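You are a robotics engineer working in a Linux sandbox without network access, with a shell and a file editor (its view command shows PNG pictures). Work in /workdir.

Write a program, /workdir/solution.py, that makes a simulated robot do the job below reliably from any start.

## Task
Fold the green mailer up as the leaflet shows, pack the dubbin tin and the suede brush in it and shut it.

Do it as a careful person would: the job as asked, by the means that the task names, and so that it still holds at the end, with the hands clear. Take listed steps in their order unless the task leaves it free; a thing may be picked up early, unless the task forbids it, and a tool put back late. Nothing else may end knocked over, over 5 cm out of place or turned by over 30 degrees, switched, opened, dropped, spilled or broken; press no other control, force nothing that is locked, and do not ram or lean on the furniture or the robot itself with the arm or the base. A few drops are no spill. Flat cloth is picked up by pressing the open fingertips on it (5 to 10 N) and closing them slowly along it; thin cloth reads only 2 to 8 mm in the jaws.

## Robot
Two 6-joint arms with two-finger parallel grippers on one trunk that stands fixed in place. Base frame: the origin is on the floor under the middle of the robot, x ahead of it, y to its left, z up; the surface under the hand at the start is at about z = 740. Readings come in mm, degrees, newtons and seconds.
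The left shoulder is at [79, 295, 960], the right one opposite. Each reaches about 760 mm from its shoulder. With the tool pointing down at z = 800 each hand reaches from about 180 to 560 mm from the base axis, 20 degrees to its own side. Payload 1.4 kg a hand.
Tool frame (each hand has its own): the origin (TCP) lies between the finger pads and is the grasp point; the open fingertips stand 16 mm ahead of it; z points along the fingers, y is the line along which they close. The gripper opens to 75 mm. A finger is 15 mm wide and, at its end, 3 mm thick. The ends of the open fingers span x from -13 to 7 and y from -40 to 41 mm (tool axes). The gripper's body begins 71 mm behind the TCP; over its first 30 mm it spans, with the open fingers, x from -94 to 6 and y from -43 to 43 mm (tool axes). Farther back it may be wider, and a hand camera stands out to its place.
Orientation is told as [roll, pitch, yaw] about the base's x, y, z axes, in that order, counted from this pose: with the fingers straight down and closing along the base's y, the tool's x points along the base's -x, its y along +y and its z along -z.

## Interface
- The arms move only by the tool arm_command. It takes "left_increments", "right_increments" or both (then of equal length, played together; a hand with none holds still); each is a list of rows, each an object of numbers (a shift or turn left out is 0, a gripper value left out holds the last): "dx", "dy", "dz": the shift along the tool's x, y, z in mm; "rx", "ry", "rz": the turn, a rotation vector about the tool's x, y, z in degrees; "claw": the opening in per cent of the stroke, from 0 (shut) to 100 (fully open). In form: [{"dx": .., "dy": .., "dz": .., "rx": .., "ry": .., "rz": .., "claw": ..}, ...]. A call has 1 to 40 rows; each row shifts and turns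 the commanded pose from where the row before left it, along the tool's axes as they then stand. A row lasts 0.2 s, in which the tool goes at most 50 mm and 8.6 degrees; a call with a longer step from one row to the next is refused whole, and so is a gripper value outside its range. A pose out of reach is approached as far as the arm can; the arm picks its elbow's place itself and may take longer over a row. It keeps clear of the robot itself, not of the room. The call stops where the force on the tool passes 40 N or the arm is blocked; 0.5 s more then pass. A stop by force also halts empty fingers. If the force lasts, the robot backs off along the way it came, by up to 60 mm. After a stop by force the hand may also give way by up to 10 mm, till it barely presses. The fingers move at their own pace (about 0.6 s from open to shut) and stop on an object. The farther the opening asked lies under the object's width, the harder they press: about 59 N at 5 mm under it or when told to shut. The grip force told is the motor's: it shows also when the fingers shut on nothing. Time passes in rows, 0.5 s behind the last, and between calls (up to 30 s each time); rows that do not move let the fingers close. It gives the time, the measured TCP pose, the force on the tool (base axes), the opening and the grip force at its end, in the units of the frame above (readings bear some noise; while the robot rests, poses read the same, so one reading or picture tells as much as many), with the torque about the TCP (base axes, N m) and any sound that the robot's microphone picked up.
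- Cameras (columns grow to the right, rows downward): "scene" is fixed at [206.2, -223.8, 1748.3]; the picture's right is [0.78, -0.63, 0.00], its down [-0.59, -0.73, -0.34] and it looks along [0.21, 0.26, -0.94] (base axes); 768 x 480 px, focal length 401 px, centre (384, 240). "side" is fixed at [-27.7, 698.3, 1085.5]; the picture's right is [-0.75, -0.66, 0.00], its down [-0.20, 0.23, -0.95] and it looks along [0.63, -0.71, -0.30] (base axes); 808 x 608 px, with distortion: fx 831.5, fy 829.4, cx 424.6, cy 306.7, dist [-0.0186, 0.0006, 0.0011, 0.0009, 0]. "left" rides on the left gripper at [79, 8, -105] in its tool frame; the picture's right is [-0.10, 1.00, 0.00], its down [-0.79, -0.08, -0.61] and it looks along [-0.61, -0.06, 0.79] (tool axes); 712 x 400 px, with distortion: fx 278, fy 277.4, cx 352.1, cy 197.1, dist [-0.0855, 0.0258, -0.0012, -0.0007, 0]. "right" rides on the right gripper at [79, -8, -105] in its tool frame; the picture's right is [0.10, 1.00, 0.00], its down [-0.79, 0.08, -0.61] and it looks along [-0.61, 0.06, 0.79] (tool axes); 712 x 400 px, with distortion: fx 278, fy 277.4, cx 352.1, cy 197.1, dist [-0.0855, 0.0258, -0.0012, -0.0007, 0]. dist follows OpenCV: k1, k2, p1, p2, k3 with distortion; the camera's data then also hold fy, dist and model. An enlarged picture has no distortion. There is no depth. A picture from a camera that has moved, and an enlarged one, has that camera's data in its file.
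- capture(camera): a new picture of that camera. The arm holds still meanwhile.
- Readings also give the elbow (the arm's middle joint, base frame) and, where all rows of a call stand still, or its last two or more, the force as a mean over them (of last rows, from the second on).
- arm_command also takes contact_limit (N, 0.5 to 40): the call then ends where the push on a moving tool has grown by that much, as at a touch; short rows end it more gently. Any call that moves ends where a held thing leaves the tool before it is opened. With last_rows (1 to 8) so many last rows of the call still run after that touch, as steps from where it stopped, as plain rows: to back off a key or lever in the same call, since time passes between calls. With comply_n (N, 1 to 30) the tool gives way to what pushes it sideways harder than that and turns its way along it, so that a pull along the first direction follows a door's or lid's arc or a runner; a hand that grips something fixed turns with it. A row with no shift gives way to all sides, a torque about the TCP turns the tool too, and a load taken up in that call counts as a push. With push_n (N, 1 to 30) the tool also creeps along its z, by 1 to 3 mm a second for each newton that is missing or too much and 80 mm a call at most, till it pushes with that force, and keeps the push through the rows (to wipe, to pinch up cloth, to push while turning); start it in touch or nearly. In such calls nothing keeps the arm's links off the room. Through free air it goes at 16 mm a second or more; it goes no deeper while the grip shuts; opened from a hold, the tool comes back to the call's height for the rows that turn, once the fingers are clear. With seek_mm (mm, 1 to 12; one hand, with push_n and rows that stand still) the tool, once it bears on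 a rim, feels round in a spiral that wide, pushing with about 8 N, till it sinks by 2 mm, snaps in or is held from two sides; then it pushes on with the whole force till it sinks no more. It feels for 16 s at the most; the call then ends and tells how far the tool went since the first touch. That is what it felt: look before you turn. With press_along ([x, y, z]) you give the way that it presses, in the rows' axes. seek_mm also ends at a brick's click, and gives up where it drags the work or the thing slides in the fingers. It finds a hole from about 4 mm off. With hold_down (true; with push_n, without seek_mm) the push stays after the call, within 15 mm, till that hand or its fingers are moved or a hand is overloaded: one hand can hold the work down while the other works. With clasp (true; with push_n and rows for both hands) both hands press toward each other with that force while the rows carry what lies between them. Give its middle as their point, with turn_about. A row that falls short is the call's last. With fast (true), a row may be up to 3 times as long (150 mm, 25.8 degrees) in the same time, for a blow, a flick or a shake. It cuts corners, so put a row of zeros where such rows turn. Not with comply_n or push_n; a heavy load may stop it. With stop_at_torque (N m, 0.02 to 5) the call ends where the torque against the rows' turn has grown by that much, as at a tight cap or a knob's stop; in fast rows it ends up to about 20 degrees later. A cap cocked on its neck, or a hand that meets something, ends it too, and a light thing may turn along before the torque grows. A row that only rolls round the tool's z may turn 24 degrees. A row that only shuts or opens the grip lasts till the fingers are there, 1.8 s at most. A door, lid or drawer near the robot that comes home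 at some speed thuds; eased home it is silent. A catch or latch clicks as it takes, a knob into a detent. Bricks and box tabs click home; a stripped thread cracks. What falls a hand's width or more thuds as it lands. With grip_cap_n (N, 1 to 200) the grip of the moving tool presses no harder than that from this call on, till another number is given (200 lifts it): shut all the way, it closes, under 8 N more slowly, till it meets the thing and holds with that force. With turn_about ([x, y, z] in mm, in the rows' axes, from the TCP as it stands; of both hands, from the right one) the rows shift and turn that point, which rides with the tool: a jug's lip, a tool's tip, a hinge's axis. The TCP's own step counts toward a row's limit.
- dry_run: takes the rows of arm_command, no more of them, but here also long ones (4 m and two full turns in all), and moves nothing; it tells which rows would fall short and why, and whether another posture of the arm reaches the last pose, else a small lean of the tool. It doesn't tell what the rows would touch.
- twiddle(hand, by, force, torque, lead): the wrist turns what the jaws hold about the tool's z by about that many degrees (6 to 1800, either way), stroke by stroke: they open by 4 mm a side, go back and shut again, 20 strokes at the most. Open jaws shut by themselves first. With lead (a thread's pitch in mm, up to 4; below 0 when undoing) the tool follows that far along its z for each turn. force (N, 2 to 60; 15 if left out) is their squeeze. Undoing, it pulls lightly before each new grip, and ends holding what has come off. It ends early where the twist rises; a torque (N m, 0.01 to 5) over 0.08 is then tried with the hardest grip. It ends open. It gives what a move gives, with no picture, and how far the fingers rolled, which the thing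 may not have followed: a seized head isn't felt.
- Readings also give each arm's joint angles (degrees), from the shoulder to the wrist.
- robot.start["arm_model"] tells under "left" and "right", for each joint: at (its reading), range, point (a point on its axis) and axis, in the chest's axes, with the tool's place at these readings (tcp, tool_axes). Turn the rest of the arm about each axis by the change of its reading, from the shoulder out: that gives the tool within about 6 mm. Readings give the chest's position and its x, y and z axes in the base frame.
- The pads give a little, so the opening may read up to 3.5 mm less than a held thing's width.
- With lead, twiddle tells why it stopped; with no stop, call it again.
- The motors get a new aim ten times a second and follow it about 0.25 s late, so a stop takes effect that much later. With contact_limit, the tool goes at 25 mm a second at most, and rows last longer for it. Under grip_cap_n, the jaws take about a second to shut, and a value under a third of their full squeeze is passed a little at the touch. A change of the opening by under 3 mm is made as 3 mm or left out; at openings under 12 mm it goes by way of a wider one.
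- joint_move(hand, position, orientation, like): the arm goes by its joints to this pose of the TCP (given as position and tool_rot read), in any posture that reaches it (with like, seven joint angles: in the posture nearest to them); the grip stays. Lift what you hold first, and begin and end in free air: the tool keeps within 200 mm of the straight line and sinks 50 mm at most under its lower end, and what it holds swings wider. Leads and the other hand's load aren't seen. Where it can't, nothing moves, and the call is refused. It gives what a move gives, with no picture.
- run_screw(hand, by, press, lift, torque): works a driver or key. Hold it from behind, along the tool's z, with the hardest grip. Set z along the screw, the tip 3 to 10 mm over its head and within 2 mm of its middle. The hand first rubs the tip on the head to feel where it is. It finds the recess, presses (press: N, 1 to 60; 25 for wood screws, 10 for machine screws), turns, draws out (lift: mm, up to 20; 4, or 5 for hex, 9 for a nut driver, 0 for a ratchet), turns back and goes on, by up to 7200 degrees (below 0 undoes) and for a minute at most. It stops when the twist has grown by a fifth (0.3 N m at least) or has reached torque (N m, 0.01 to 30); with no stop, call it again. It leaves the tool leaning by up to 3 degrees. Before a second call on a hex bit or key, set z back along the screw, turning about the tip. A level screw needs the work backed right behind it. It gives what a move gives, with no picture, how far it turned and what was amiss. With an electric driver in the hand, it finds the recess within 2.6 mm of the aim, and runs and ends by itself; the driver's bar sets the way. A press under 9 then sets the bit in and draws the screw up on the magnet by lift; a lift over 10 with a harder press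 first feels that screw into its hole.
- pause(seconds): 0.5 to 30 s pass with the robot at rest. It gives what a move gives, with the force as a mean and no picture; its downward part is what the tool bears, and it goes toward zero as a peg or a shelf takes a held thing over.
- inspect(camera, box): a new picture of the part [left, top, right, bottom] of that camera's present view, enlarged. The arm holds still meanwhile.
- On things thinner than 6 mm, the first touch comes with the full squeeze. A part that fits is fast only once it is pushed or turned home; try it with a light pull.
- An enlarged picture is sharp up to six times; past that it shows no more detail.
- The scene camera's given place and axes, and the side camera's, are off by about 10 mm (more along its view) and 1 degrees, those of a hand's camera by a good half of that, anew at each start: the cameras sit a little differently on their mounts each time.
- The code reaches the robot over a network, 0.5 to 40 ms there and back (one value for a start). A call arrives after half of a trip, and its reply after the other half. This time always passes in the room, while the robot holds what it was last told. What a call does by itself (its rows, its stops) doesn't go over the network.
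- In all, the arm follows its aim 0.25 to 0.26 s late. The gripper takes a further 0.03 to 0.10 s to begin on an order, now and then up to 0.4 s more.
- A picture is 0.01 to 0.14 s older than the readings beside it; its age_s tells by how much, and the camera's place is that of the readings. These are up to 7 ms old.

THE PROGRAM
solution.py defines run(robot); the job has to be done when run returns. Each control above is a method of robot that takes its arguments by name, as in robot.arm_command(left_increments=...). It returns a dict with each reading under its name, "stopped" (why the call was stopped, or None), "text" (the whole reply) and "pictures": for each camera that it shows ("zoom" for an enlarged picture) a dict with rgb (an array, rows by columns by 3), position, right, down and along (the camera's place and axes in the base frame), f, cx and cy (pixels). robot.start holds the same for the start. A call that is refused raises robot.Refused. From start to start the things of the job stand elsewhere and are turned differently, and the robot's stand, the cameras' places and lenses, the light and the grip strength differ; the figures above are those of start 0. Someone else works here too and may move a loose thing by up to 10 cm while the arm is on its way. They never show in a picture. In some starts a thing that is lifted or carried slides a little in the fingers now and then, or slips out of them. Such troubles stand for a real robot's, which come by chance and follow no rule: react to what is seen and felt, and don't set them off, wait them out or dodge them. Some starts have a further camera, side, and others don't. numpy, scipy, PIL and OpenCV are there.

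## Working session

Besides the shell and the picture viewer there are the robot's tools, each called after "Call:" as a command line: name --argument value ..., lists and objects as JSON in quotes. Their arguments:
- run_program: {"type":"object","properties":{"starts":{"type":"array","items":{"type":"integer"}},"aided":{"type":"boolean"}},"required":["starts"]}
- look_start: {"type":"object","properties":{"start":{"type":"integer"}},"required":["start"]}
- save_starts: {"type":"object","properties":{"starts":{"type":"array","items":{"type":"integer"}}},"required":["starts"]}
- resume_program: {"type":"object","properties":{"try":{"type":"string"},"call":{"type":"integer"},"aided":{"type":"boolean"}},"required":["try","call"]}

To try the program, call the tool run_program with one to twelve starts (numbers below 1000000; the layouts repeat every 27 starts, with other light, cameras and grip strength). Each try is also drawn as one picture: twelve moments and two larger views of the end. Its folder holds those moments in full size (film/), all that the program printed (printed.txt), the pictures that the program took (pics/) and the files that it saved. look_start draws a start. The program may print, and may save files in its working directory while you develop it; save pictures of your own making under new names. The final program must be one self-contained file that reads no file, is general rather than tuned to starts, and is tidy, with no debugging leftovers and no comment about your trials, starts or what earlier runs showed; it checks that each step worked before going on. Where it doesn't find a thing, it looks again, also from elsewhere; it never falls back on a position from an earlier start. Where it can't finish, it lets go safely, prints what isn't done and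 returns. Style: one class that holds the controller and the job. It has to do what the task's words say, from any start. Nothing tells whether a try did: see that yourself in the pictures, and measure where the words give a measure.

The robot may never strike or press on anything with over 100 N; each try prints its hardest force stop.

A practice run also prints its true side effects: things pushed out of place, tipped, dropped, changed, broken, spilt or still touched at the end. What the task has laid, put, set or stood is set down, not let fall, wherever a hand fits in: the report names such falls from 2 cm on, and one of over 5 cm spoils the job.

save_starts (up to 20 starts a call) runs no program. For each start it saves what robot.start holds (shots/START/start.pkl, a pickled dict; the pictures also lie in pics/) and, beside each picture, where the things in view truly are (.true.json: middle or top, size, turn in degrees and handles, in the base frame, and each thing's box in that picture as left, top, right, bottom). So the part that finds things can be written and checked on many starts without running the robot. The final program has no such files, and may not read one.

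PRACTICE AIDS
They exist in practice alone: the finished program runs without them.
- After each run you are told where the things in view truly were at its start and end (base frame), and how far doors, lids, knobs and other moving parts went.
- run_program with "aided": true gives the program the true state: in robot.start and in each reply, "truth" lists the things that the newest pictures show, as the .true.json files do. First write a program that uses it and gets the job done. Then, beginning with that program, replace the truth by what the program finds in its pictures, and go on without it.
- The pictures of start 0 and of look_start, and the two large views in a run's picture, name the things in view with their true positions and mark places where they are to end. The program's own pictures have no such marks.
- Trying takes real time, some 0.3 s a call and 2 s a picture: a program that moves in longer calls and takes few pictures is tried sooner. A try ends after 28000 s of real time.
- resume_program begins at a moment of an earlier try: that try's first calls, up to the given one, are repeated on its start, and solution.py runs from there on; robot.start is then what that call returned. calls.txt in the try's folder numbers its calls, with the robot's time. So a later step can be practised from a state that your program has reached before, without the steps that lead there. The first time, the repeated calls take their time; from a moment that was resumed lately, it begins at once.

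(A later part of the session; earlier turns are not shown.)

```bash
cd /workdir; cat src/h_job.py src/e_survey.py
```

```text
    # ------------------------------------------------------------ the job

    def place_blank(self):
        """The next move that brings the flat blank to where its lid points at one hand, if any is needed."""
        angle = wrap(self.berth[2] - self.state[2])
        if abs(angle) > 14:
            astray = self.hub - self.in_room(BLANK_CENTRE)[:2]
            if np.linalg.norm(astray) < 140 and (push := self.plan_push(self.state[POSE], angle)[1]):
                return f"turn the blank by up to {abs(angle) // 30 * 30 + 30:.0f} degrees", self.turn_blank, *push
            poses = [self.state[POSE] + (*(astray + shift), 0) for shift in product(range(-75, 76, 25), repeat=2)]
            worth = np.reshape([self.plan_push(pose, angle)[0] for pose in poses], (7, 7)).clip(-20)
            best = cv2.blur(worth, (3, 3)).ravel() + worth.ravel()
            if worth.flat[best.argmax()] == -20:
                raise LookupError("there is no room to turn the blank")
            return "slide the blank to where it can be turned", self.drag_blank, poses[best.argmax()]
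        if not self.at(self.berth, 30, 14):
            return "slide the blank between the hands", self.drag_blank, self.berth
        return None

    def next_wall_step(self):
        """The next step toward standing front and back walls, if any is needed."""
        front, back, lid = map(self.angle, ("front", "back", "lid"))
        if front < 8 and back < 12 and lid < 10:
            return self.place_blank() or ("lift the tuck flap", self.lift_tuck, self.lead)
        if not self.at(self.berth, 70, 180):
            return "slide the blank back between the hands", self.drag_blank, self.berth
        if front < 6 or back < 12:
            return "break the walls' creases", self.break_creases, self.lead
        fronts, backs = self.tries["raise the front wall"], self.tries["raise the back wall"]
        if back < 55 and front < (81 if fronts < 2 and not backs else 65):
            return "raise the front wall", self.raise_front, self.lead
        if back < (78 if backs < 2 else 65):
            return "raise the back wall", self.raise_back, self.lead
        return None

    def next_side_step(self):
        """The next step toward finished side walls, if any is needed."""
        for side, word in HANDS.items():
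            if self.angle("outer", side) < 20 and min(self.angle(f"{end} ear", side) for end in ("front", "back")) < 70:
                return f"fold the {word} ears in", self.fold_ears, side
        for side, word in HANDS.items():
            outer, flap = self.angle("outer", side), self.angle("top", side) + self.angle("inner", side)
            roll, square = f"roll the {word} wall in", f"square the walls for the {word} side"
            if self.wall_down(side) and (self.clicks[side] > 1 or self.tries[roll] > 2):
                continue
            if 2 * outer + flap < 13:
                return f"curl the {word} flap", self.curl_flap, side
            if min(self.angle("front"), self.angle("back")) < 83 and self.tries[square] <= self.tries[roll]:
                return square, self.square_walls, side
            if outer < 25 or flap < 55:
                return f"raise the {word} wall", self.raise_side, side
            return roll, self.roll_wall, side
        return None

    def next_lid_step(self):
        """The next step toward a shut lid, if any is needed."""
        if self.ajar() < 35:
            if self.gap > 6 or self.ajar() > 8:
                return "press the lid home", self.press_lid
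            return None
        for side, word in HANDS.items():
            if self.angle("wing", side) < 88:
                if not self.at((*self.desk, -90), 32, 10):
                    return "turn the box to face the robot", self.swing_box, (*self.desk, -90)
                return f"fold the {word} wing", self.fold_wing, side
        if not self.at((self.desk[0] - 10, 0, 0), 40, 12):
            return "turn the box sideways", self.swing_box, (self.desk[0] - 10, 0, 0)
        if not self.tries["push the brush back"]:
            return "push the brush back", self.seat_brush
        if self.angle("tuck") < 42 and not self.tries["close the lid"]:
            return "bend the tuck flap", self.bend_tuck
        return "close the lid", self.close_lid

    def next_step(self):
        """What is to be done next: its description, its method and the method's arguments."""
        if not self.things:
            return self.next_lid_step()
        for name in self.things:
            if not self.wall_down(-1) and self.parking(name)[1] > 18 and self.tries[f"set the {name} aside"] < 3:
                return f"set the {name} aside", self.park, name
        if not self.tries["turn the box to face the robot"] and (step := self.next_wall_step()):
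            return step
        if not self.at((*self.desk, -90), 32, 10):
            return "turn the box to face the robot", self.swing_box, (*self.desk, -90)
        name = "brush" if "brush" in self.things else "tin"
        return self.next_side_step() or (f"pack the {name}", self.pack, name)

    def attempt(self, step, *arguments):
        """Run a step, and look at what came of it."""
        try:
            step(*arguments)
        except (RuntimeError, self.robot.Refused) as trouble:
            print(f"{self.goal}: {trouble}")
            self.command = {side: self.reading(side) for side in HANDS}
        self.survey()
        if step == self.pack:
            self.check_packed(*arguments)
        elif step == self.park:
            self.spot(*arguments)
        elif self.tries[self.goal] > 1:
            for name in self.things:
                self.spot(name)

    def run(self):
        self.goal = "find the mailer, the tin and the brush"
        try:
            self.get_bearings()
            while step := self.next_step():
                self.goal = step[0]
                self.tries[self.goal] += 1
                if self.tries[self.goal] > TRIES:
                    raise LookupError(f"{TRIES} tries were not enough")
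                self.attempt(*step[1:])
            print("The mailer is folded, packed and shut.")
        except (LookupError, RuntimeError, self.robot.Refused) as trouble:
            print(f"Not done: could not {self.goal} ({trouble}); the steps after that are left undone.")
            for side in list(self.busy):
                with suppress(RuntimeError, self.robot.Refused):
                    self.retire(side)


def run(robot):
    MailerPacker(robot).run()

    # ------------------------------------------------------------ keeping track

    def angle(self, name, side=None):
        return self.state[CREASES[f"{HANDS[side]} {name}" if side else name]]

    def ajar(self):
        """How far the lid stands open."""
        return 180 - self.angle("back") - self.angle("lid")

    def disturb(self, *names, side=None):
        """Note that these creases are about to be bent."""
        self.unsure |= {name if name in CREASES else f"{HANDS[side]} {name}" for name in names}
        self.bent |= self.unsure

    def expect(self, angles, side=None):
        """Note where these creases should have come to rest, for the next survey to start from."""
        for name, angle in angles.items():
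            self.state[CREASES[name if name in CREASES else f"{HANDS[side]} {name}"]] = angle

    def in_room(self, points, pose=None):
        pose = self.state if pose is None else pose
        return np.asarray(points, float) @ spin(pose[2]).T + (*pose[:2], BENCH)

    def survey(self):
        """Find the mailer's place and folds in the scene camera."""
        for side in sorted(self.busy, key=lambda side: -self.reading(side)[0][2]):
            self.retire(side)
        self.doubt(POSE, (10, 10, 5))
        self.doubt([CREASES[name] for name in self.bent], 2)
        for margin, search in ((60, (30, 20)), (130, (130, 60)), (300, (300, 180))):
            view = self.enlarge(self.in_room(self.place_samples(self.state)[0]), margin)
            for thorough in (False, True):
                self.doubt([CREASES[name] for name in self.unsure], 10)
                fit = self.fit_mailer(view, self.unsure, search, thorough) or 0
                self.unsure = self.misfits(view) if fit > GOOD_FIT else set(self.bent)
                if not self.unsure:
                    break
            if fit > GOOD_FIT:
                self.unsure = set()
                return
            self.doubt(POSE, (margin, margin, 30))
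        raise LookupError("the mailer cannot be made out")

    def glance(self, side):
        """Set this hand's errors against the mailer from where it now is."""
        view = self.capture(side)
        self.doubt(POSE, (1.5, 1.5, 0.7))
        for scale in (1, 3):
            self.doubt(ERRORS[side], scale * np.repeat([0.7, 2.5], 3))
            fit = self.fit_mailer(view)
            if fit is None or fit > GOOD_FIT:
                break
        else:
            if self.tries[self.goal] < 3:
                raise RuntimeError("the mailer is not where it was")
        self.use_frame(self.state, self.mirror)

    def spot(self, name):
        """Find the tin or the brush: where it last was, else anywhere, else from other places of the arms."""
        if name in self.things:
            last = self.things[name]
            view = self.enlarge(np.array([(*last[:2], BENCH)]), 150)
            contrast, pose = self.find_thing(view, name, last, 90)
            if contrast > 1:
                self.things[name] = pose
                return
        for place in (None, (240, 480), (420, 170), (430, 430)):
            views = [self.scene] if place is None and name not in self.things else []
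            if place:
                for side in HANDS:
                    self.place_arm(side, np.array([place[0], -side * place[1], 215.0]))
                    self.busy.add(side)
                    views.append(self.capture(side))
            contrast, pose = max((self.find_thing(view, name, (500, 0), 400) for view in (*views, self.capture())),
                                 key=lambda match: match[0])
            if contrast > 1:
                self.things[name] = pose
                return
        raise LookupError(f"the {name} cannot be found")

    def check_packed(self, name):
        """Look where a thing has come to lie, and note its place if that is in the box."""
        self.spot(name)
        place = spin(-self.state[2]) @ (self.things[name] - self.state[POSE])
        if (abs(place[:2]) < (82, 52)).all():
            self.contents[name] = place
            del self.things[name]

    def get_bearings(self):
        """Find the blank, tie all three cameras to it, and map the bench."""
        self.scene = self.prepare(self.robot.start["pictures"]["scene"])
        views = [self.scene]
        for side in HANDS:
            self.jaws(side, 75)
            self.place_arm(side, np.array([310.0, -400.0 * side, 215.0]))
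        views.append(self.capture())
        if not any((self.fit_mailer(view, search=(300, 180)) or 0) > GOOD_FIT for view in views[::-1]):
            raise LookupError("the mailer cannot be found")
        self.survey()
        for side in HANDS:
            for back in (50, 110, 0):
                centre = self.in_room(BLANK_CENTRE)
                place = (np.clip(centre[0] - back, 290, 430), -side * np.clip(70 - side * centre[1], 10, 250), 150)
                self.use_frame((0, 0, 0))
                self.fly(side, place, lean(0, 0, 180))
                view = self.capture(side)
                if self.calibrate_mount(side, view) and (self.fit_mailer(view) or 0) > GOOD_FIT:
                    break
                self.survey()
            self.retire(side)
            views += [view, self.capture(side)]
        self.survey()
        for name in THINGS:
            self.spot(name)
        self.map_bench(views)

    def map_bench(self, views):
        """The bench's edges, the room on it, and the places where the mailer is worked on."""
        for view in views:
            self.note_bench(view)
        bare = cv2.morphologyEx(self.bare.astype(np.uint8), cv2.MORPH_OPEN, np.ones((5, 5), np.uint8))
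        xs, ys = self.cells[..., 0], self.cells[..., 1]
        movable = np.zeros_like(bare)
        solids = [self.in_room(np.c_[outline, outline[:, 0] * 0]) for *_, outline in PANELS.values()]
        solids += [self.in_room(np.c_[THINGS[name][0], THINGS[name][0][:, 0] * 0], pose)
                   for name, pose in self.things.items()]
        for solid in solids:
            cv2.fillConvexPoly(movable, np.round((solid[:, :2] - ROOM[0]) / CELL).astype(np.int32)[:, ::-1], 1)
        top, step = (bare | movable).astype(float), np.repeat([1, -1], 8)
        self.edge = xs[np.convolve(top[:90, abs(ys[0]) < 280].mean(1), step, "same").argmax(), 0]
        near = (xs[:, 0] > self.edge) & (xs[:, 0] < self.edge + 260)
        self.end = ys[0, np.where(ys[0] > 200, np.convolve(top[near].mean(0), step, "same"), 0).argmin()]
        free = bare | cv2.dilate(movable, np.ones((11, 11), np.uint8)) | (xs < self.edge + 16) | (ys > self.end - 16)
        free = cv2.morphologyEx(free, cv2.MORPH_CLOSE, np.ones((9, 9), np.uint8))
        self.room = cv2.distanceTransform(free, cv2.DIST_L2, 5) * CELL
        blocked = free == 0
        back = xs[blocked & (abs(ys) < 150)].min(initial=900)
        x = min(max(420, self.edge + 100), max(back - BLANK_RADIUS - 20, self.edge + 100))
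        right = ys[blocked & (abs(xs - x) < 110) & (ys < -100)].max(initial=-600)
        self.hub = np.array([x, np.clip((self.end + right) / 2, -50, 50)])
        self.desk = np.array([445.0, self.hub[1]])
        x = max(x, min(410, back - 200))
        places = {1: (x, max(0, right + 405), 180), -1: (x, min(0, self.end - 280), 0)}
        self.lead = min(HANDS, key=lambda side: abs(wrap(places[side][2] - self.state[2]))
                        + 20 * side + 999 * (abs(places[side][1]) > 115))
        self.berth = np.array(places[self.lead])

    def clearance(self, points):
        """How far these points lie from what must stay where it is."""
        return self.pick(self.room, ((points[..., :2] - ROOM[0]) / CELL)[..., ::-1].reshape(-1, 1, 2)).reshape(
            points.shape[:-1])

    def from_brink(self, points):
        return np.minimum(points[..., 0] - self.edge, self.end - points[..., 1])

    def twist(self, side, points, rotations):
        """How far the hand's camera is turned from facing the shoulder."""
        home, camera = self.shoulder(side)[:2] - points[..., :2], rotations[..., 0]
        return abs(wrap(np.degrees(np.arctan2(home[..., 1], home[..., 0]) - np.arctan2(camera[..., 1], camera[..., 0]))))

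    def can_work(self, side, points, rotations, stretch=0):
        """Whether the hand can be at these points of the bench without meeting the shoulder or the trunk."""
        tips = np.concatenate([points[..., :2], points[..., :1] * 0 + BENCH + 10], -1)
        clear = (tips + rotations @ (100, 0, -150))[..., 0] > self.chest[0] + 170
        clear &= (self.posture(side, tips, rotations)[0] > REACH[0] + 23) & (self.twist(side, tips, rotations) < 95)
        return clear & (self.overreach(side, tips, rotations) < stretch)
```

```bash
cd /workdir; cat src/c_model.py src/d_vision.py
```

```text
    # ------------------------------------------------------------ the mailer's shape

    def build_model(self):
        """Bounding planes of every panel, and sample points along the edges of both its faces."""
        planes, samples = [], []
        outlines = [outline.astype(np.float32) for *_, outline in PANELS.values()]
        for index, outline in enumerate(outlines):
            planes += [(index, 0, 0, 1, CARD, True), (index, 0, 0, -1, 0, True)]
            for a, b in zip(outline, np.roll(outline, -1, 0)):
                along = unit(b - a)
                out = np.array([along[1], -along[0]])
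                beyond = tuple(map(float, (a + b) / 2 + out))
                crease = any(cv2.pointPolygonTest(other, beyond, False) > 0 for other in outlines)
                grown = out * CARD / 2 * crease
                planes.append((index, *out, 0, out @ (a + grown), crease))
                count = max(1, round(np.linalg.norm(b - a) / 8))
                for share in (np.arange(count) + 0.5) / count:
                    samples += [(index, *(a + (b - a) * share + grown), z, *along, 0) for z in (0, CARD)]
        self.planes, self.samples = np.array(planes), np.array(samples)

    @staticmethod
    def panel_frames(state):
        """Turn and shift of every panel from the flat blank, given the creases' angles."""
        frames = {"base": (np.eye(3), np.zeros(3))}
        bends = turn([np.append(PANELS[name][2], 0) * state[slot] for name, slot in CREASES.items()])
        for name, bend in zip(CREASES, bends):
            rotation, shift = frames[PANELS[name][0]]
            pivot = np.append(PANELS[name][1], CARD / 2)
            frames[name] = (rotation @ bend, rotation @ (pivot - bend @ pivot) + shift)
        return frames

    def place_samples(self, state):
        """Points and directions of the edge samples, and the panels' planes, in the mailer's frame."""
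        rotations, shifts = map(np.array, zip(*self.panel_frames(state).values()))
        own, of_plane = self.samples[:, 0].astype(int), self.planes[:, 0].astype(int)
        points = np.einsum("nij,nj->ni", rotations[own], self.samples[:, 1:4]) + shifts[own]
        tangents = np.einsum("nij,nj->ni", rotations[own], self.samples[:, 4:])
        normals = np.einsum("nij,nj->ni", rotations[of_plane], self.planes[:, 1:4])
        return points, tangents, normals, self.planes[:, 4] + (normals * shifts[of_plane]).sum(1)

    def cast(self, eye, rays, normals, offsets):
        """For each ray: the panel that it meets first (or -1), and whether the spot is green."""
        slope = normals.astype(np.float32) @ rays.T.astype(np.float32) + np.float32(1e-9)
        depth = (offsets - normals @ eye).astype(np.float32)[:, None] / slope
        firsts = np.searchsorted(self.planes[:, 0], np.arange(len(PANELS)))
        entering = np.where(slope < 0, depth, np.float32(0))
        enter = np.maximum.reduceat(entering, firsts)
        leave = np.minimum.reduceat(np.where(slope > 0, depth, np.float32(np.inf)), firsts)
        enter[enter >= leave] = np.inf
        panel, nearest = enter.argmin(0), enter.min(0)
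        green = (entering[self.planes[:, 5] > 0] == nearest).any(0)
        return np.where(np.isfinite(nearest), panel, -1), green

    def green_edges(self, view, state, panels=None):
        """Samples where the picture should pass from green to something else: index, pixel, way out."""
        eye, axes = self.camera_at_mailer(view, state)
        points, tangents, normals, offsets = self.place_samples(state)
        pixels = self.project(view, eye, axes, points)
        along = self.project(view, eye, axes, points + tangents) - pixels
        across = along[:, ::-1] * (1, -1) / (np.linalg.norm(along, axis=1)[:, None] + 1e-9)
        usable = (self.pick(view["clear"], pixels) > 0.5) & ((points - eye) @ axes[:, 2] > 30)
        if panels is not None:
            usable &= np.isin(self.samples[:, 0], [list(PANELS).index(name) for name in panels])
        index = np.flatnonzero(usable)
        probes = np.vstack([pixels[index] + across[index] * step for step in (-0.8, 0.8)])
        panel, green = self.cast(eye, self.rays(view, axes, probes), normals, offsets)
        panel, green = panel.reshape(2, -1), green.reshape(2, -1)
        keep = (green[0] != green[1]) & (panel == self.samples[index, 0]).any(0)
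        index, open_side = index[keep], (panel[:, keep] < 0).any(0)
        ways = across[index] * np.where(green[0, keep], 1, -1)[:, None]
        beyond = self.cast(eye, self.rays(view, axes, pixels[index] + 4 * ways), normals, offsets)[1]
        wide = ~(open_side & beyond)
        return index[wide], pixels[index[wide]], ways[wide]

    # ------------------------------------------------------------ pictures

    def prepare(self, picture, side=0):
        """A picture without distortion, with its colour maps and the camera's place on its carrier."""
        f, cx, cy = picture["f"], picture["cx"], picture["cy"]
        rgb = np.ascontiguousarray(picture["rgb"])
        if picture.get("dist") is not None:
            lens = np.array([[f, 0, cx], [0, picture["fy"], cy], [0, 0, 1]])
            rgb = cv2.undistort(rgb, lens, np.array(picture["dist"]), None,
                                np.array([[f, 0, cx], [0, f, cy], [0, 0, 1]]))
        colour = cv2.GaussianBlur(rgb.astype(np.float32), (0, 0), 0.8)
        red, green, blue = colour.transpose(2, 0, 1)
        total, chroma = red + green + blue + 30, colour.max(2) - colour.min(2)
        grey = chroma < 0.2 * colour.max(2) + 3
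        arm = cv2.morphologyEx(grey.astype(np.uint8), cv2.MORPH_OPEN, np.ones((7, 7), np.uint8))
        view = {"side": side, "f": f, "centre": np.array([cx, cy]), "colour": colour, "chroma": chroma,
                "green": np.clip(((green - np.maximum(red, blue)) / total - 0.045) / 0.05, -1, 1),
                "clear": 1 - cv2.dilate(arm, np.ones((5, 5), np.uint8)).astype(np.float32),
                "yellow": (green - blue) / total, "hue": (red - green) / (abs(red - blue) + 10)}
        eye = np.array(picture["position"], float)
        axes = Rotation.from_matrix(np.stack([picture[key] for key in ("right", "down", "along")], 1)).as_matrix()
        if not side:
            return {**view, "carrier": (eye, np.eye(3)), "eye": np.zeros(3), "axes": axes}
        position, rotation = self.reading(side)
        view.update(carrier=(position + rotation @ TIP, rotation), axes=rotation.T @ axes,
                    eye=rotation.T @ (eye - position) - TIP + self.mount[side])
        for sign in (1, -1):
            inner = self.opening(side) / 2 - 2
            finger = [(x, sign * (inner + y), z) for z, xs, thick in FINGER for x in xs for y in (0, thick + 4)]
            hull = cv2.convexHull(self.project(view, view["eye"], view["axes"], np.array(finger)).astype(np.int32))
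            cv2.fillConvexPoly(view["clear"], hull, 0)
        return view

    def capture(self, side=0):
        camera = HANDS.get(side, "scene")
        if side:
            self.wait(0.5)
        return self.prepare(self.robot.capture(camera=camera)["pictures"][camera], side)

    def enlarge(self, points, margin):
        """An enlarged scene picture round these points of the room."""
        eye, axes = self.camera(self.scene, self.state)
        pixels = self.project(self.scene, eye, axes, points)
        margin *= self.scene["f"] / (eye[2] - BENCH)
        size = np.array(self.scene["green"].shape[::-1])
        low, high = np.clip(pixels.min(0) - margin, 0, size - 40), np.clip(pixels.max(0) + margin, 40, size)
        reply = self.robot.inspect(camera="scene", box=[int(value) for value in (*low, *high)])
        return self.prepare(reply["pictures"]["zoom"])

    @staticmethod
    def camera(view, state):
        """Where the camera of this view is in the room."""
        (position, rotation), error = view["carrier"], state[ERRORS[view["side"]]]
        true = rotation @ turn(error[:3])
        return position + rotation @ error[3:] + true @ view["eye"], true @ view["axes"]

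    def camera_at_mailer(self, view, state):
        eye, axes = self.camera(view, state)
        back = spin(-state[2])
        return back @ (eye - (*state[:2], BENCH)), back @ axes

    @staticmethod
    def project(view, eye, axes, points):
        local = (points - eye) @ axes
        return view["centre"] + view["f"] * local[..., :2] / np.maximum(local[..., 2:], 1)

    @staticmethod
    def rays(view, axes, pixels):
        flat = (pixels - view["centre"]) / view["f"]
        return flat @ axes[:, :2].T + axes[:, 2]

    @staticmethod
    def pick(image, pixels):
        """The image's values at these pixels, 0 outside it."""
        if not pixels.size:
            return np.zeros(pixels.shape[:-1])
        grid = np.clip(pixels, -9, 9999).astype(np.float32).reshape(len(pixels), -1, 2)
        return cv2.remap(image, grid, None, cv2.INTER_LINEAR).reshape(pixels.shape[:-1])

    def top_view(self, view, image, low, high, cell, height=0):
        """The image laid onto a level plane, as a grid indexed by x and y from the corner low."""
        xs, ys = np.meshgrid(*(np.arange(a, b, cell) for a, b in zip(low, high)), indexing="ij")
        points = np.stack([xs, ys, np.full(xs.shape, BENCH + height)], -1)
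        return self.pick(image, self.project(view, *self.camera(view, self.state), points))

    def shadow(self, view, solids, centre, cell, height=0):
        """The convex solids as the camera sees them on a level plane, in a square grid round centre."""
        eye = self.camera(view, self.state)[0]
        outlines = [(eye + (solid - eye) * (BENCH + height - eye[2]) / (solid[:, 2:] - eye[2]))[:, :2] - centre
                    for solid in solids]
        half = int((max(abs(outline).max() for outline in outlines) + 14) / cell)
        mask = np.zeros((2 * half + 1, 2 * half + 1), np.uint8)
        for outline in outlines:
            corners = np.round((outline[:, ::-1] / cell + half) * 16).astype(np.int32)
            cv2.fillConvexPoly(mask, cv2.convexHull(corners), 1, shift=4)
        return mask

    @staticmethod
    def best_match(grid, mask, rim):
        """Contrast and cell of the place where the grid is highest on the mask and lowest round it."""
        ring = cv2.dilate(mask, cv2.getStructuringElement(cv2.MORPH_ELLIPSE, (2 * rim + 1,) * 2)) - mask
        kernel = (mask / mask.sum() - ring / ring.sum()).astype(np.float32)
        contrast = cv2.filter2D(grid, -1, kernel, borderType=cv2.BORDER_CONSTANT)
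        return contrast.max(), np.array(np.unravel_index(contrast.argmax(), contrast.shape))

    def calibrate_mount(self, side, view):
        """Shift the hand's camera on its mount so that the open fingertips lie where it sees them."""
        rays = []
        for tip in FINGERTIPS:
            column, row = self.project(view, view["eye"], view["axes"], tip).astype(int) - (30, 32)
            window = view["chroma"][row:row + 70, column:column + 60]
            dull = (window < 0.55 * np.percentile(window[:8], 20)).astype(np.uint8)
            labels = cv2.connectedComponents(cv2.morphologyEx(dull, cv2.MORPH_OPEN, np.ones((2, 2), np.uint8)))[1]
            rows, columns = np.nonzero(labels == np.bincount(labels[-1], labels[-1] > 0).argmax())
            peak = np.array([column + columns[rows <= rows.min() + 2].mean(), row + rows.min()])
            rays.append(self.rays(view, view["axes"], peak))
        depths = np.linalg.lstsq(np.stack([rays[0], -rays[1]], 1), FINGERTIPS[0] - FINGERTIPS[1], rcond=None)[0]
        shift = FINGERTIPS.mean(0) - view["eye"] - depths @ rays / 2
        if np.linalg.norm(shift) > 18:
            return False
        self.mount[side] = self.mount[side] + shift
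        view["eye"] = view["eye"] + shift
        return True

    # ------------------------------------------------------------ finding the mailer

    def edge_profiles(self, view, pixels, ways, steps):
        """From -1 to 1: how clearly green ends at these steps along each pixel's way out."""
        spots = pixels[:, None] + ways[:, None] * steps[:, None]
        inside, outside = (self.pick(view["green"], spots + ways[:, None] * step) for step in (-1.5, 1.5))
        return (inside - outside) / 2 * self.pick(view["clear"], spots)

    def agreement(self, view, state, slack=1.5, panels=None):
        """How many of the expected edges the picture shows, and how many are expected."""
        _, pixels, ways = self.green_edges(view, state, panels)
        strengths = self.edge_profiles(view, pixels, ways, np.arange(-slack, slack + 0.1))
        return np.clip(strengths.max(1, initial=0) / 0.6, 0, 1).sum(), len(pixels)

    def merit(self, view, state, slack=1.5, panels=None):
        shown, expected = self.agreement(view, state, slack, panels)
        return shown - 0.45 * expected

    def align(self, view, state, reaches, panels=None):
        """Draw the model's edges onto the picture's: the new state, and what is then known of it."""
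        slots = np.r_[POSE, ERRORS[view["side"]], [] if panels else list(CREASES.values())].astype(int)
        prior = information = np.linalg.inv(self.spread)
        for reach in reaches:
            index, pixels, ways = self.green_edges(view, state, panels)
            if len(index) < 12:
                break
            steps = np.arange(-reach, reach + 0.1, 0.5)
            profiles = self.edge_profiles(view, pixels, ways, steps)
            best = (profiles * (1 - 0.4 * abs(steps) / reach)).argmax(1)
            peaks = np.maximum(profiles, 0) ** 2 * (abs(steps - steps[best, None]) <= 2)
            gaps, found = peaks @ steps / (peaks.sum(1) + 1e-9), peaks.max(1) > 0.16
            points = self.place_samples(state)[0][index]
            slopes = np.zeros((len(index), len(state)))
            for slot in slots:
                nudged = state + 0.01 * np.eye(len(state))[slot]
                moved = self.place_samples(nudged)[0][index] if slot in CREASES.values() else points
                shifted = self.project(view, *self.camera_at_mailer(view, nudged), moved)
                slopes[:, slot] = ((shifted - pixels) * ways).sum(1) / 0.01
            change = np.zeros(len(state))
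            for width in (reach / 2, reach / 4, reach / 6, reach / 8):
                weights = found / (1 + ((gaps - slopes @ change) / max(1, width)) ** 2) / max(1.5, reach / 3) ** 2
                information = prior + slopes.T @ (slopes * weights[:, None])
                change = np.linalg.solve(information, slopes.T @ (weights * gaps) - prior @ (state - self.state))
            state = state + change
        return state, information

    def search_mailer(self, view, reach, swing):
        """The state with the mailer put where its silhouette best matches the green in the view."""
        low, high = self.state[:2] - reach - 260, self.state[:2] + reach + 260
        grid = self.top_view(view, view["green"] * view["clear"], low, high, CELL)
        points = self.place_samples(self.state)[0]
        matches = []
        for yaw in self.state[2] + np.arange(-swing, swing + 1, 4):
            placed = points @ spin(yaw).T + (*self.state[:2], BENCH)
            solids = [placed[self.samples[:, 0] == index] for index in range(len(PANELS))]
            contrast, cell = self.best_match(grid, self.shadow(view, solids, self.state[:2], CELL), 3)
            matches.append((contrast, *(low + cell * CELL), yaw))
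        return np.r_[max(matches)[1:], self.state[3:]]

    def scan_creases(self, view, state, names, slack):
        """The state with these creases at the angles that the picture bears out best."""
        slots, trials = [CREASES[name] for name in names], []
        spans = [(*SPANS[name.split()[-1]], len(names) * (3 if name in LONG_ARMED else 5)) for name in names]
        for angles in (state[slots], *product(*(np.arange(*span) for span in spans))):
            trial = state.copy()
            trial[slots] = angles
            trials.append((self.merit(view, trial, slack) - abs(trial - self.state)[slots].sum() / 25, trial))
        return max(trials, key=lambda trial: trial[0])[1]

    def misfits(self, view):
        """The creases of the panels whose edges the picture does not show where they are expected."""
        index, pixels, ways = self.green_edges(view, self.state)
        missing = self.edge_profiles(view, pixels, ways, np.arange(-2.5, 2.6)).max(1, initial=0) < 0.3
        names = set()
        for number, (name, (parent, *_)) in enumerate(PANELS.items()):
            own = missing[self.samples[index, 0] == number]
            if own.sum() >= max(6, len(own) / 2):
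                names |= {name, parent, name.replace("inner", "outer")}
        return names & set(CREASES)

    def fit_mailer(self, view, unsure=(), search=None, thorough=False):
        """Update the state from a picture, trying the unsure creases over their spans.

        Gives the share of the expected edges that were found, or None where too few are in view.
        """
        loose = set()
        for name, (parent, *_) in PANELS.items():
            if name in unsure or parent in loose:
                loose.add(name)
        firm = [name for name in PANELS if name not in loose]
        deviations = self.random.multivariate_normal(np.zeros(len(self.state)), self.spread, 6)
        deviations[:, list(CREASES.values())] = 0
        starts = [self.search_mailer(view, *search)] if search else []
        best = None
        for start in (*starts, self.state, *(self.state + deviations)):
            state = self.align(view, start, (24, 16, 10, 6, 3), firm)[0]
            shown, expected = self.agreement(view, state, 2.5, firm)
            if best is None or shown - 0.45 * expected > best[0]:
                best = shown - 0.45 * expected, state
            if shown > 0.85 * expected > 25:
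                break
        state = best[1]
        singles = [(name,) for name in CREASES if name in unsure and not name.endswith("top")]
        pairs = [pair for pair in CHAINS if thorough and set(pair) <= set(unsure)]
        for slack, groups in ((4.5, pairs), (3.5, singles), (2.5, singles)):
            for names in groups:
                state = self.scan_creases(view, state, names, slack)
        state, information = self.align(view, state, (8, 5, 3, 3))
        shown, expected = self.agreement(view, state)
        if expected < 25:
            return None
        if shown > GOOD_FIT * expected:
            self.state, self.spread = state, np.linalg.inv(information)
        return shown / expected

    def doubt(self, slots, amount):
        """Widen the uncertainty of these entries of the state."""
        slots = np.arange(len(self.state))[slots]
        self.spread[slots, slots] += np.square(amount)

    # ------------------------------------------------------------ finding the things and the free bench

    def colour_of(self, view, name):
        """From -1 to 1: how much each pixel looks like the tin, the brush or the bench."""
        yellow, hue = view["yellow"], view["hue"]
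        wood = (yellow > 0.06) & (hue > 0.05) & (hue < 0.6)
        if wood.mean() > 0.15 or view["side"] not in self.wood:
            self.wood[view["side"]] = np.median(yellow[wood]), np.median(hue[wood])
        wood_yellow, wood_hue = self.wood[view["side"]]
        dull = np.clip((0.55 * wood_yellow - yellow) / 0.02, -1, 1)
        if name == "tin":
            return np.where(dull > 0, dull * np.clip(0.4 - yellow / 0.06, 0.1, 1), dull).astype(np.float32)
        redder = np.clip((hue - wood_hue - 0.06) / 0.04, -1, 1)
        if name == "brush":
            return np.where(dull > 0, -0.3, np.minimum(redder, (wood_hue + 0.3 - hue) / 0.04).clip(-1)).astype(np.float32)
        return np.minimum(np.minimum(-dull, -redder), (hue - wood_hue + 0.1) / 0.03).clip(-1).astype(np.float32)

    def find_thing(self, view, name, centre, reach, floor=0):
        """Contrast and pose of the best match for the tin or the brush within reach of centre."""
        outline, heights = THINGS[name]
        image, height = self.colour_of(view, name), floor + np.mean(heights)
        yaws = np.arange(0, 180, 9) if name == "brush" else np.zeros(1)
        for cell in (3.0, 1.0):
            low = np.array(centre[:2]) - reach - 60
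            grid = self.top_view(view, image, low, low + 2 * (reach + 60), cell, height)
            matches = []
            for yaw in yaws:
                solid = np.array([(*corner, floor + z) for corner in outline for z in heights]) @ spin(yaw).T
                mask = self.shadow(view, [solid + (*centre[:2], BENCH)], centre[:2], cell, height)
                contrast, place = self.best_match(grid, mask, round(7 / cell))
                matches.append((contrast, *(low + place * cell), yaw))
            contrast, *centre = max(matches)
            yaws, reach = centre[2] + np.arange(-8, 9, 2) * (name == "brush"), 15
        return contrast, np.array(centre)

    def note_bench(self, view):
        """Add the bare wood that this view shows to the map of the bench."""
        wood = self.top_view(view, self.colour_of(view, "bench"), *ROOM, CELL) > 0
        eye = self.camera(view, self.state)[0]
        self.bare |= wood & (np.linalg.norm(self.cells - eye[:2], axis=-1) < 1.3 * (eye[2] - BENCH))
```

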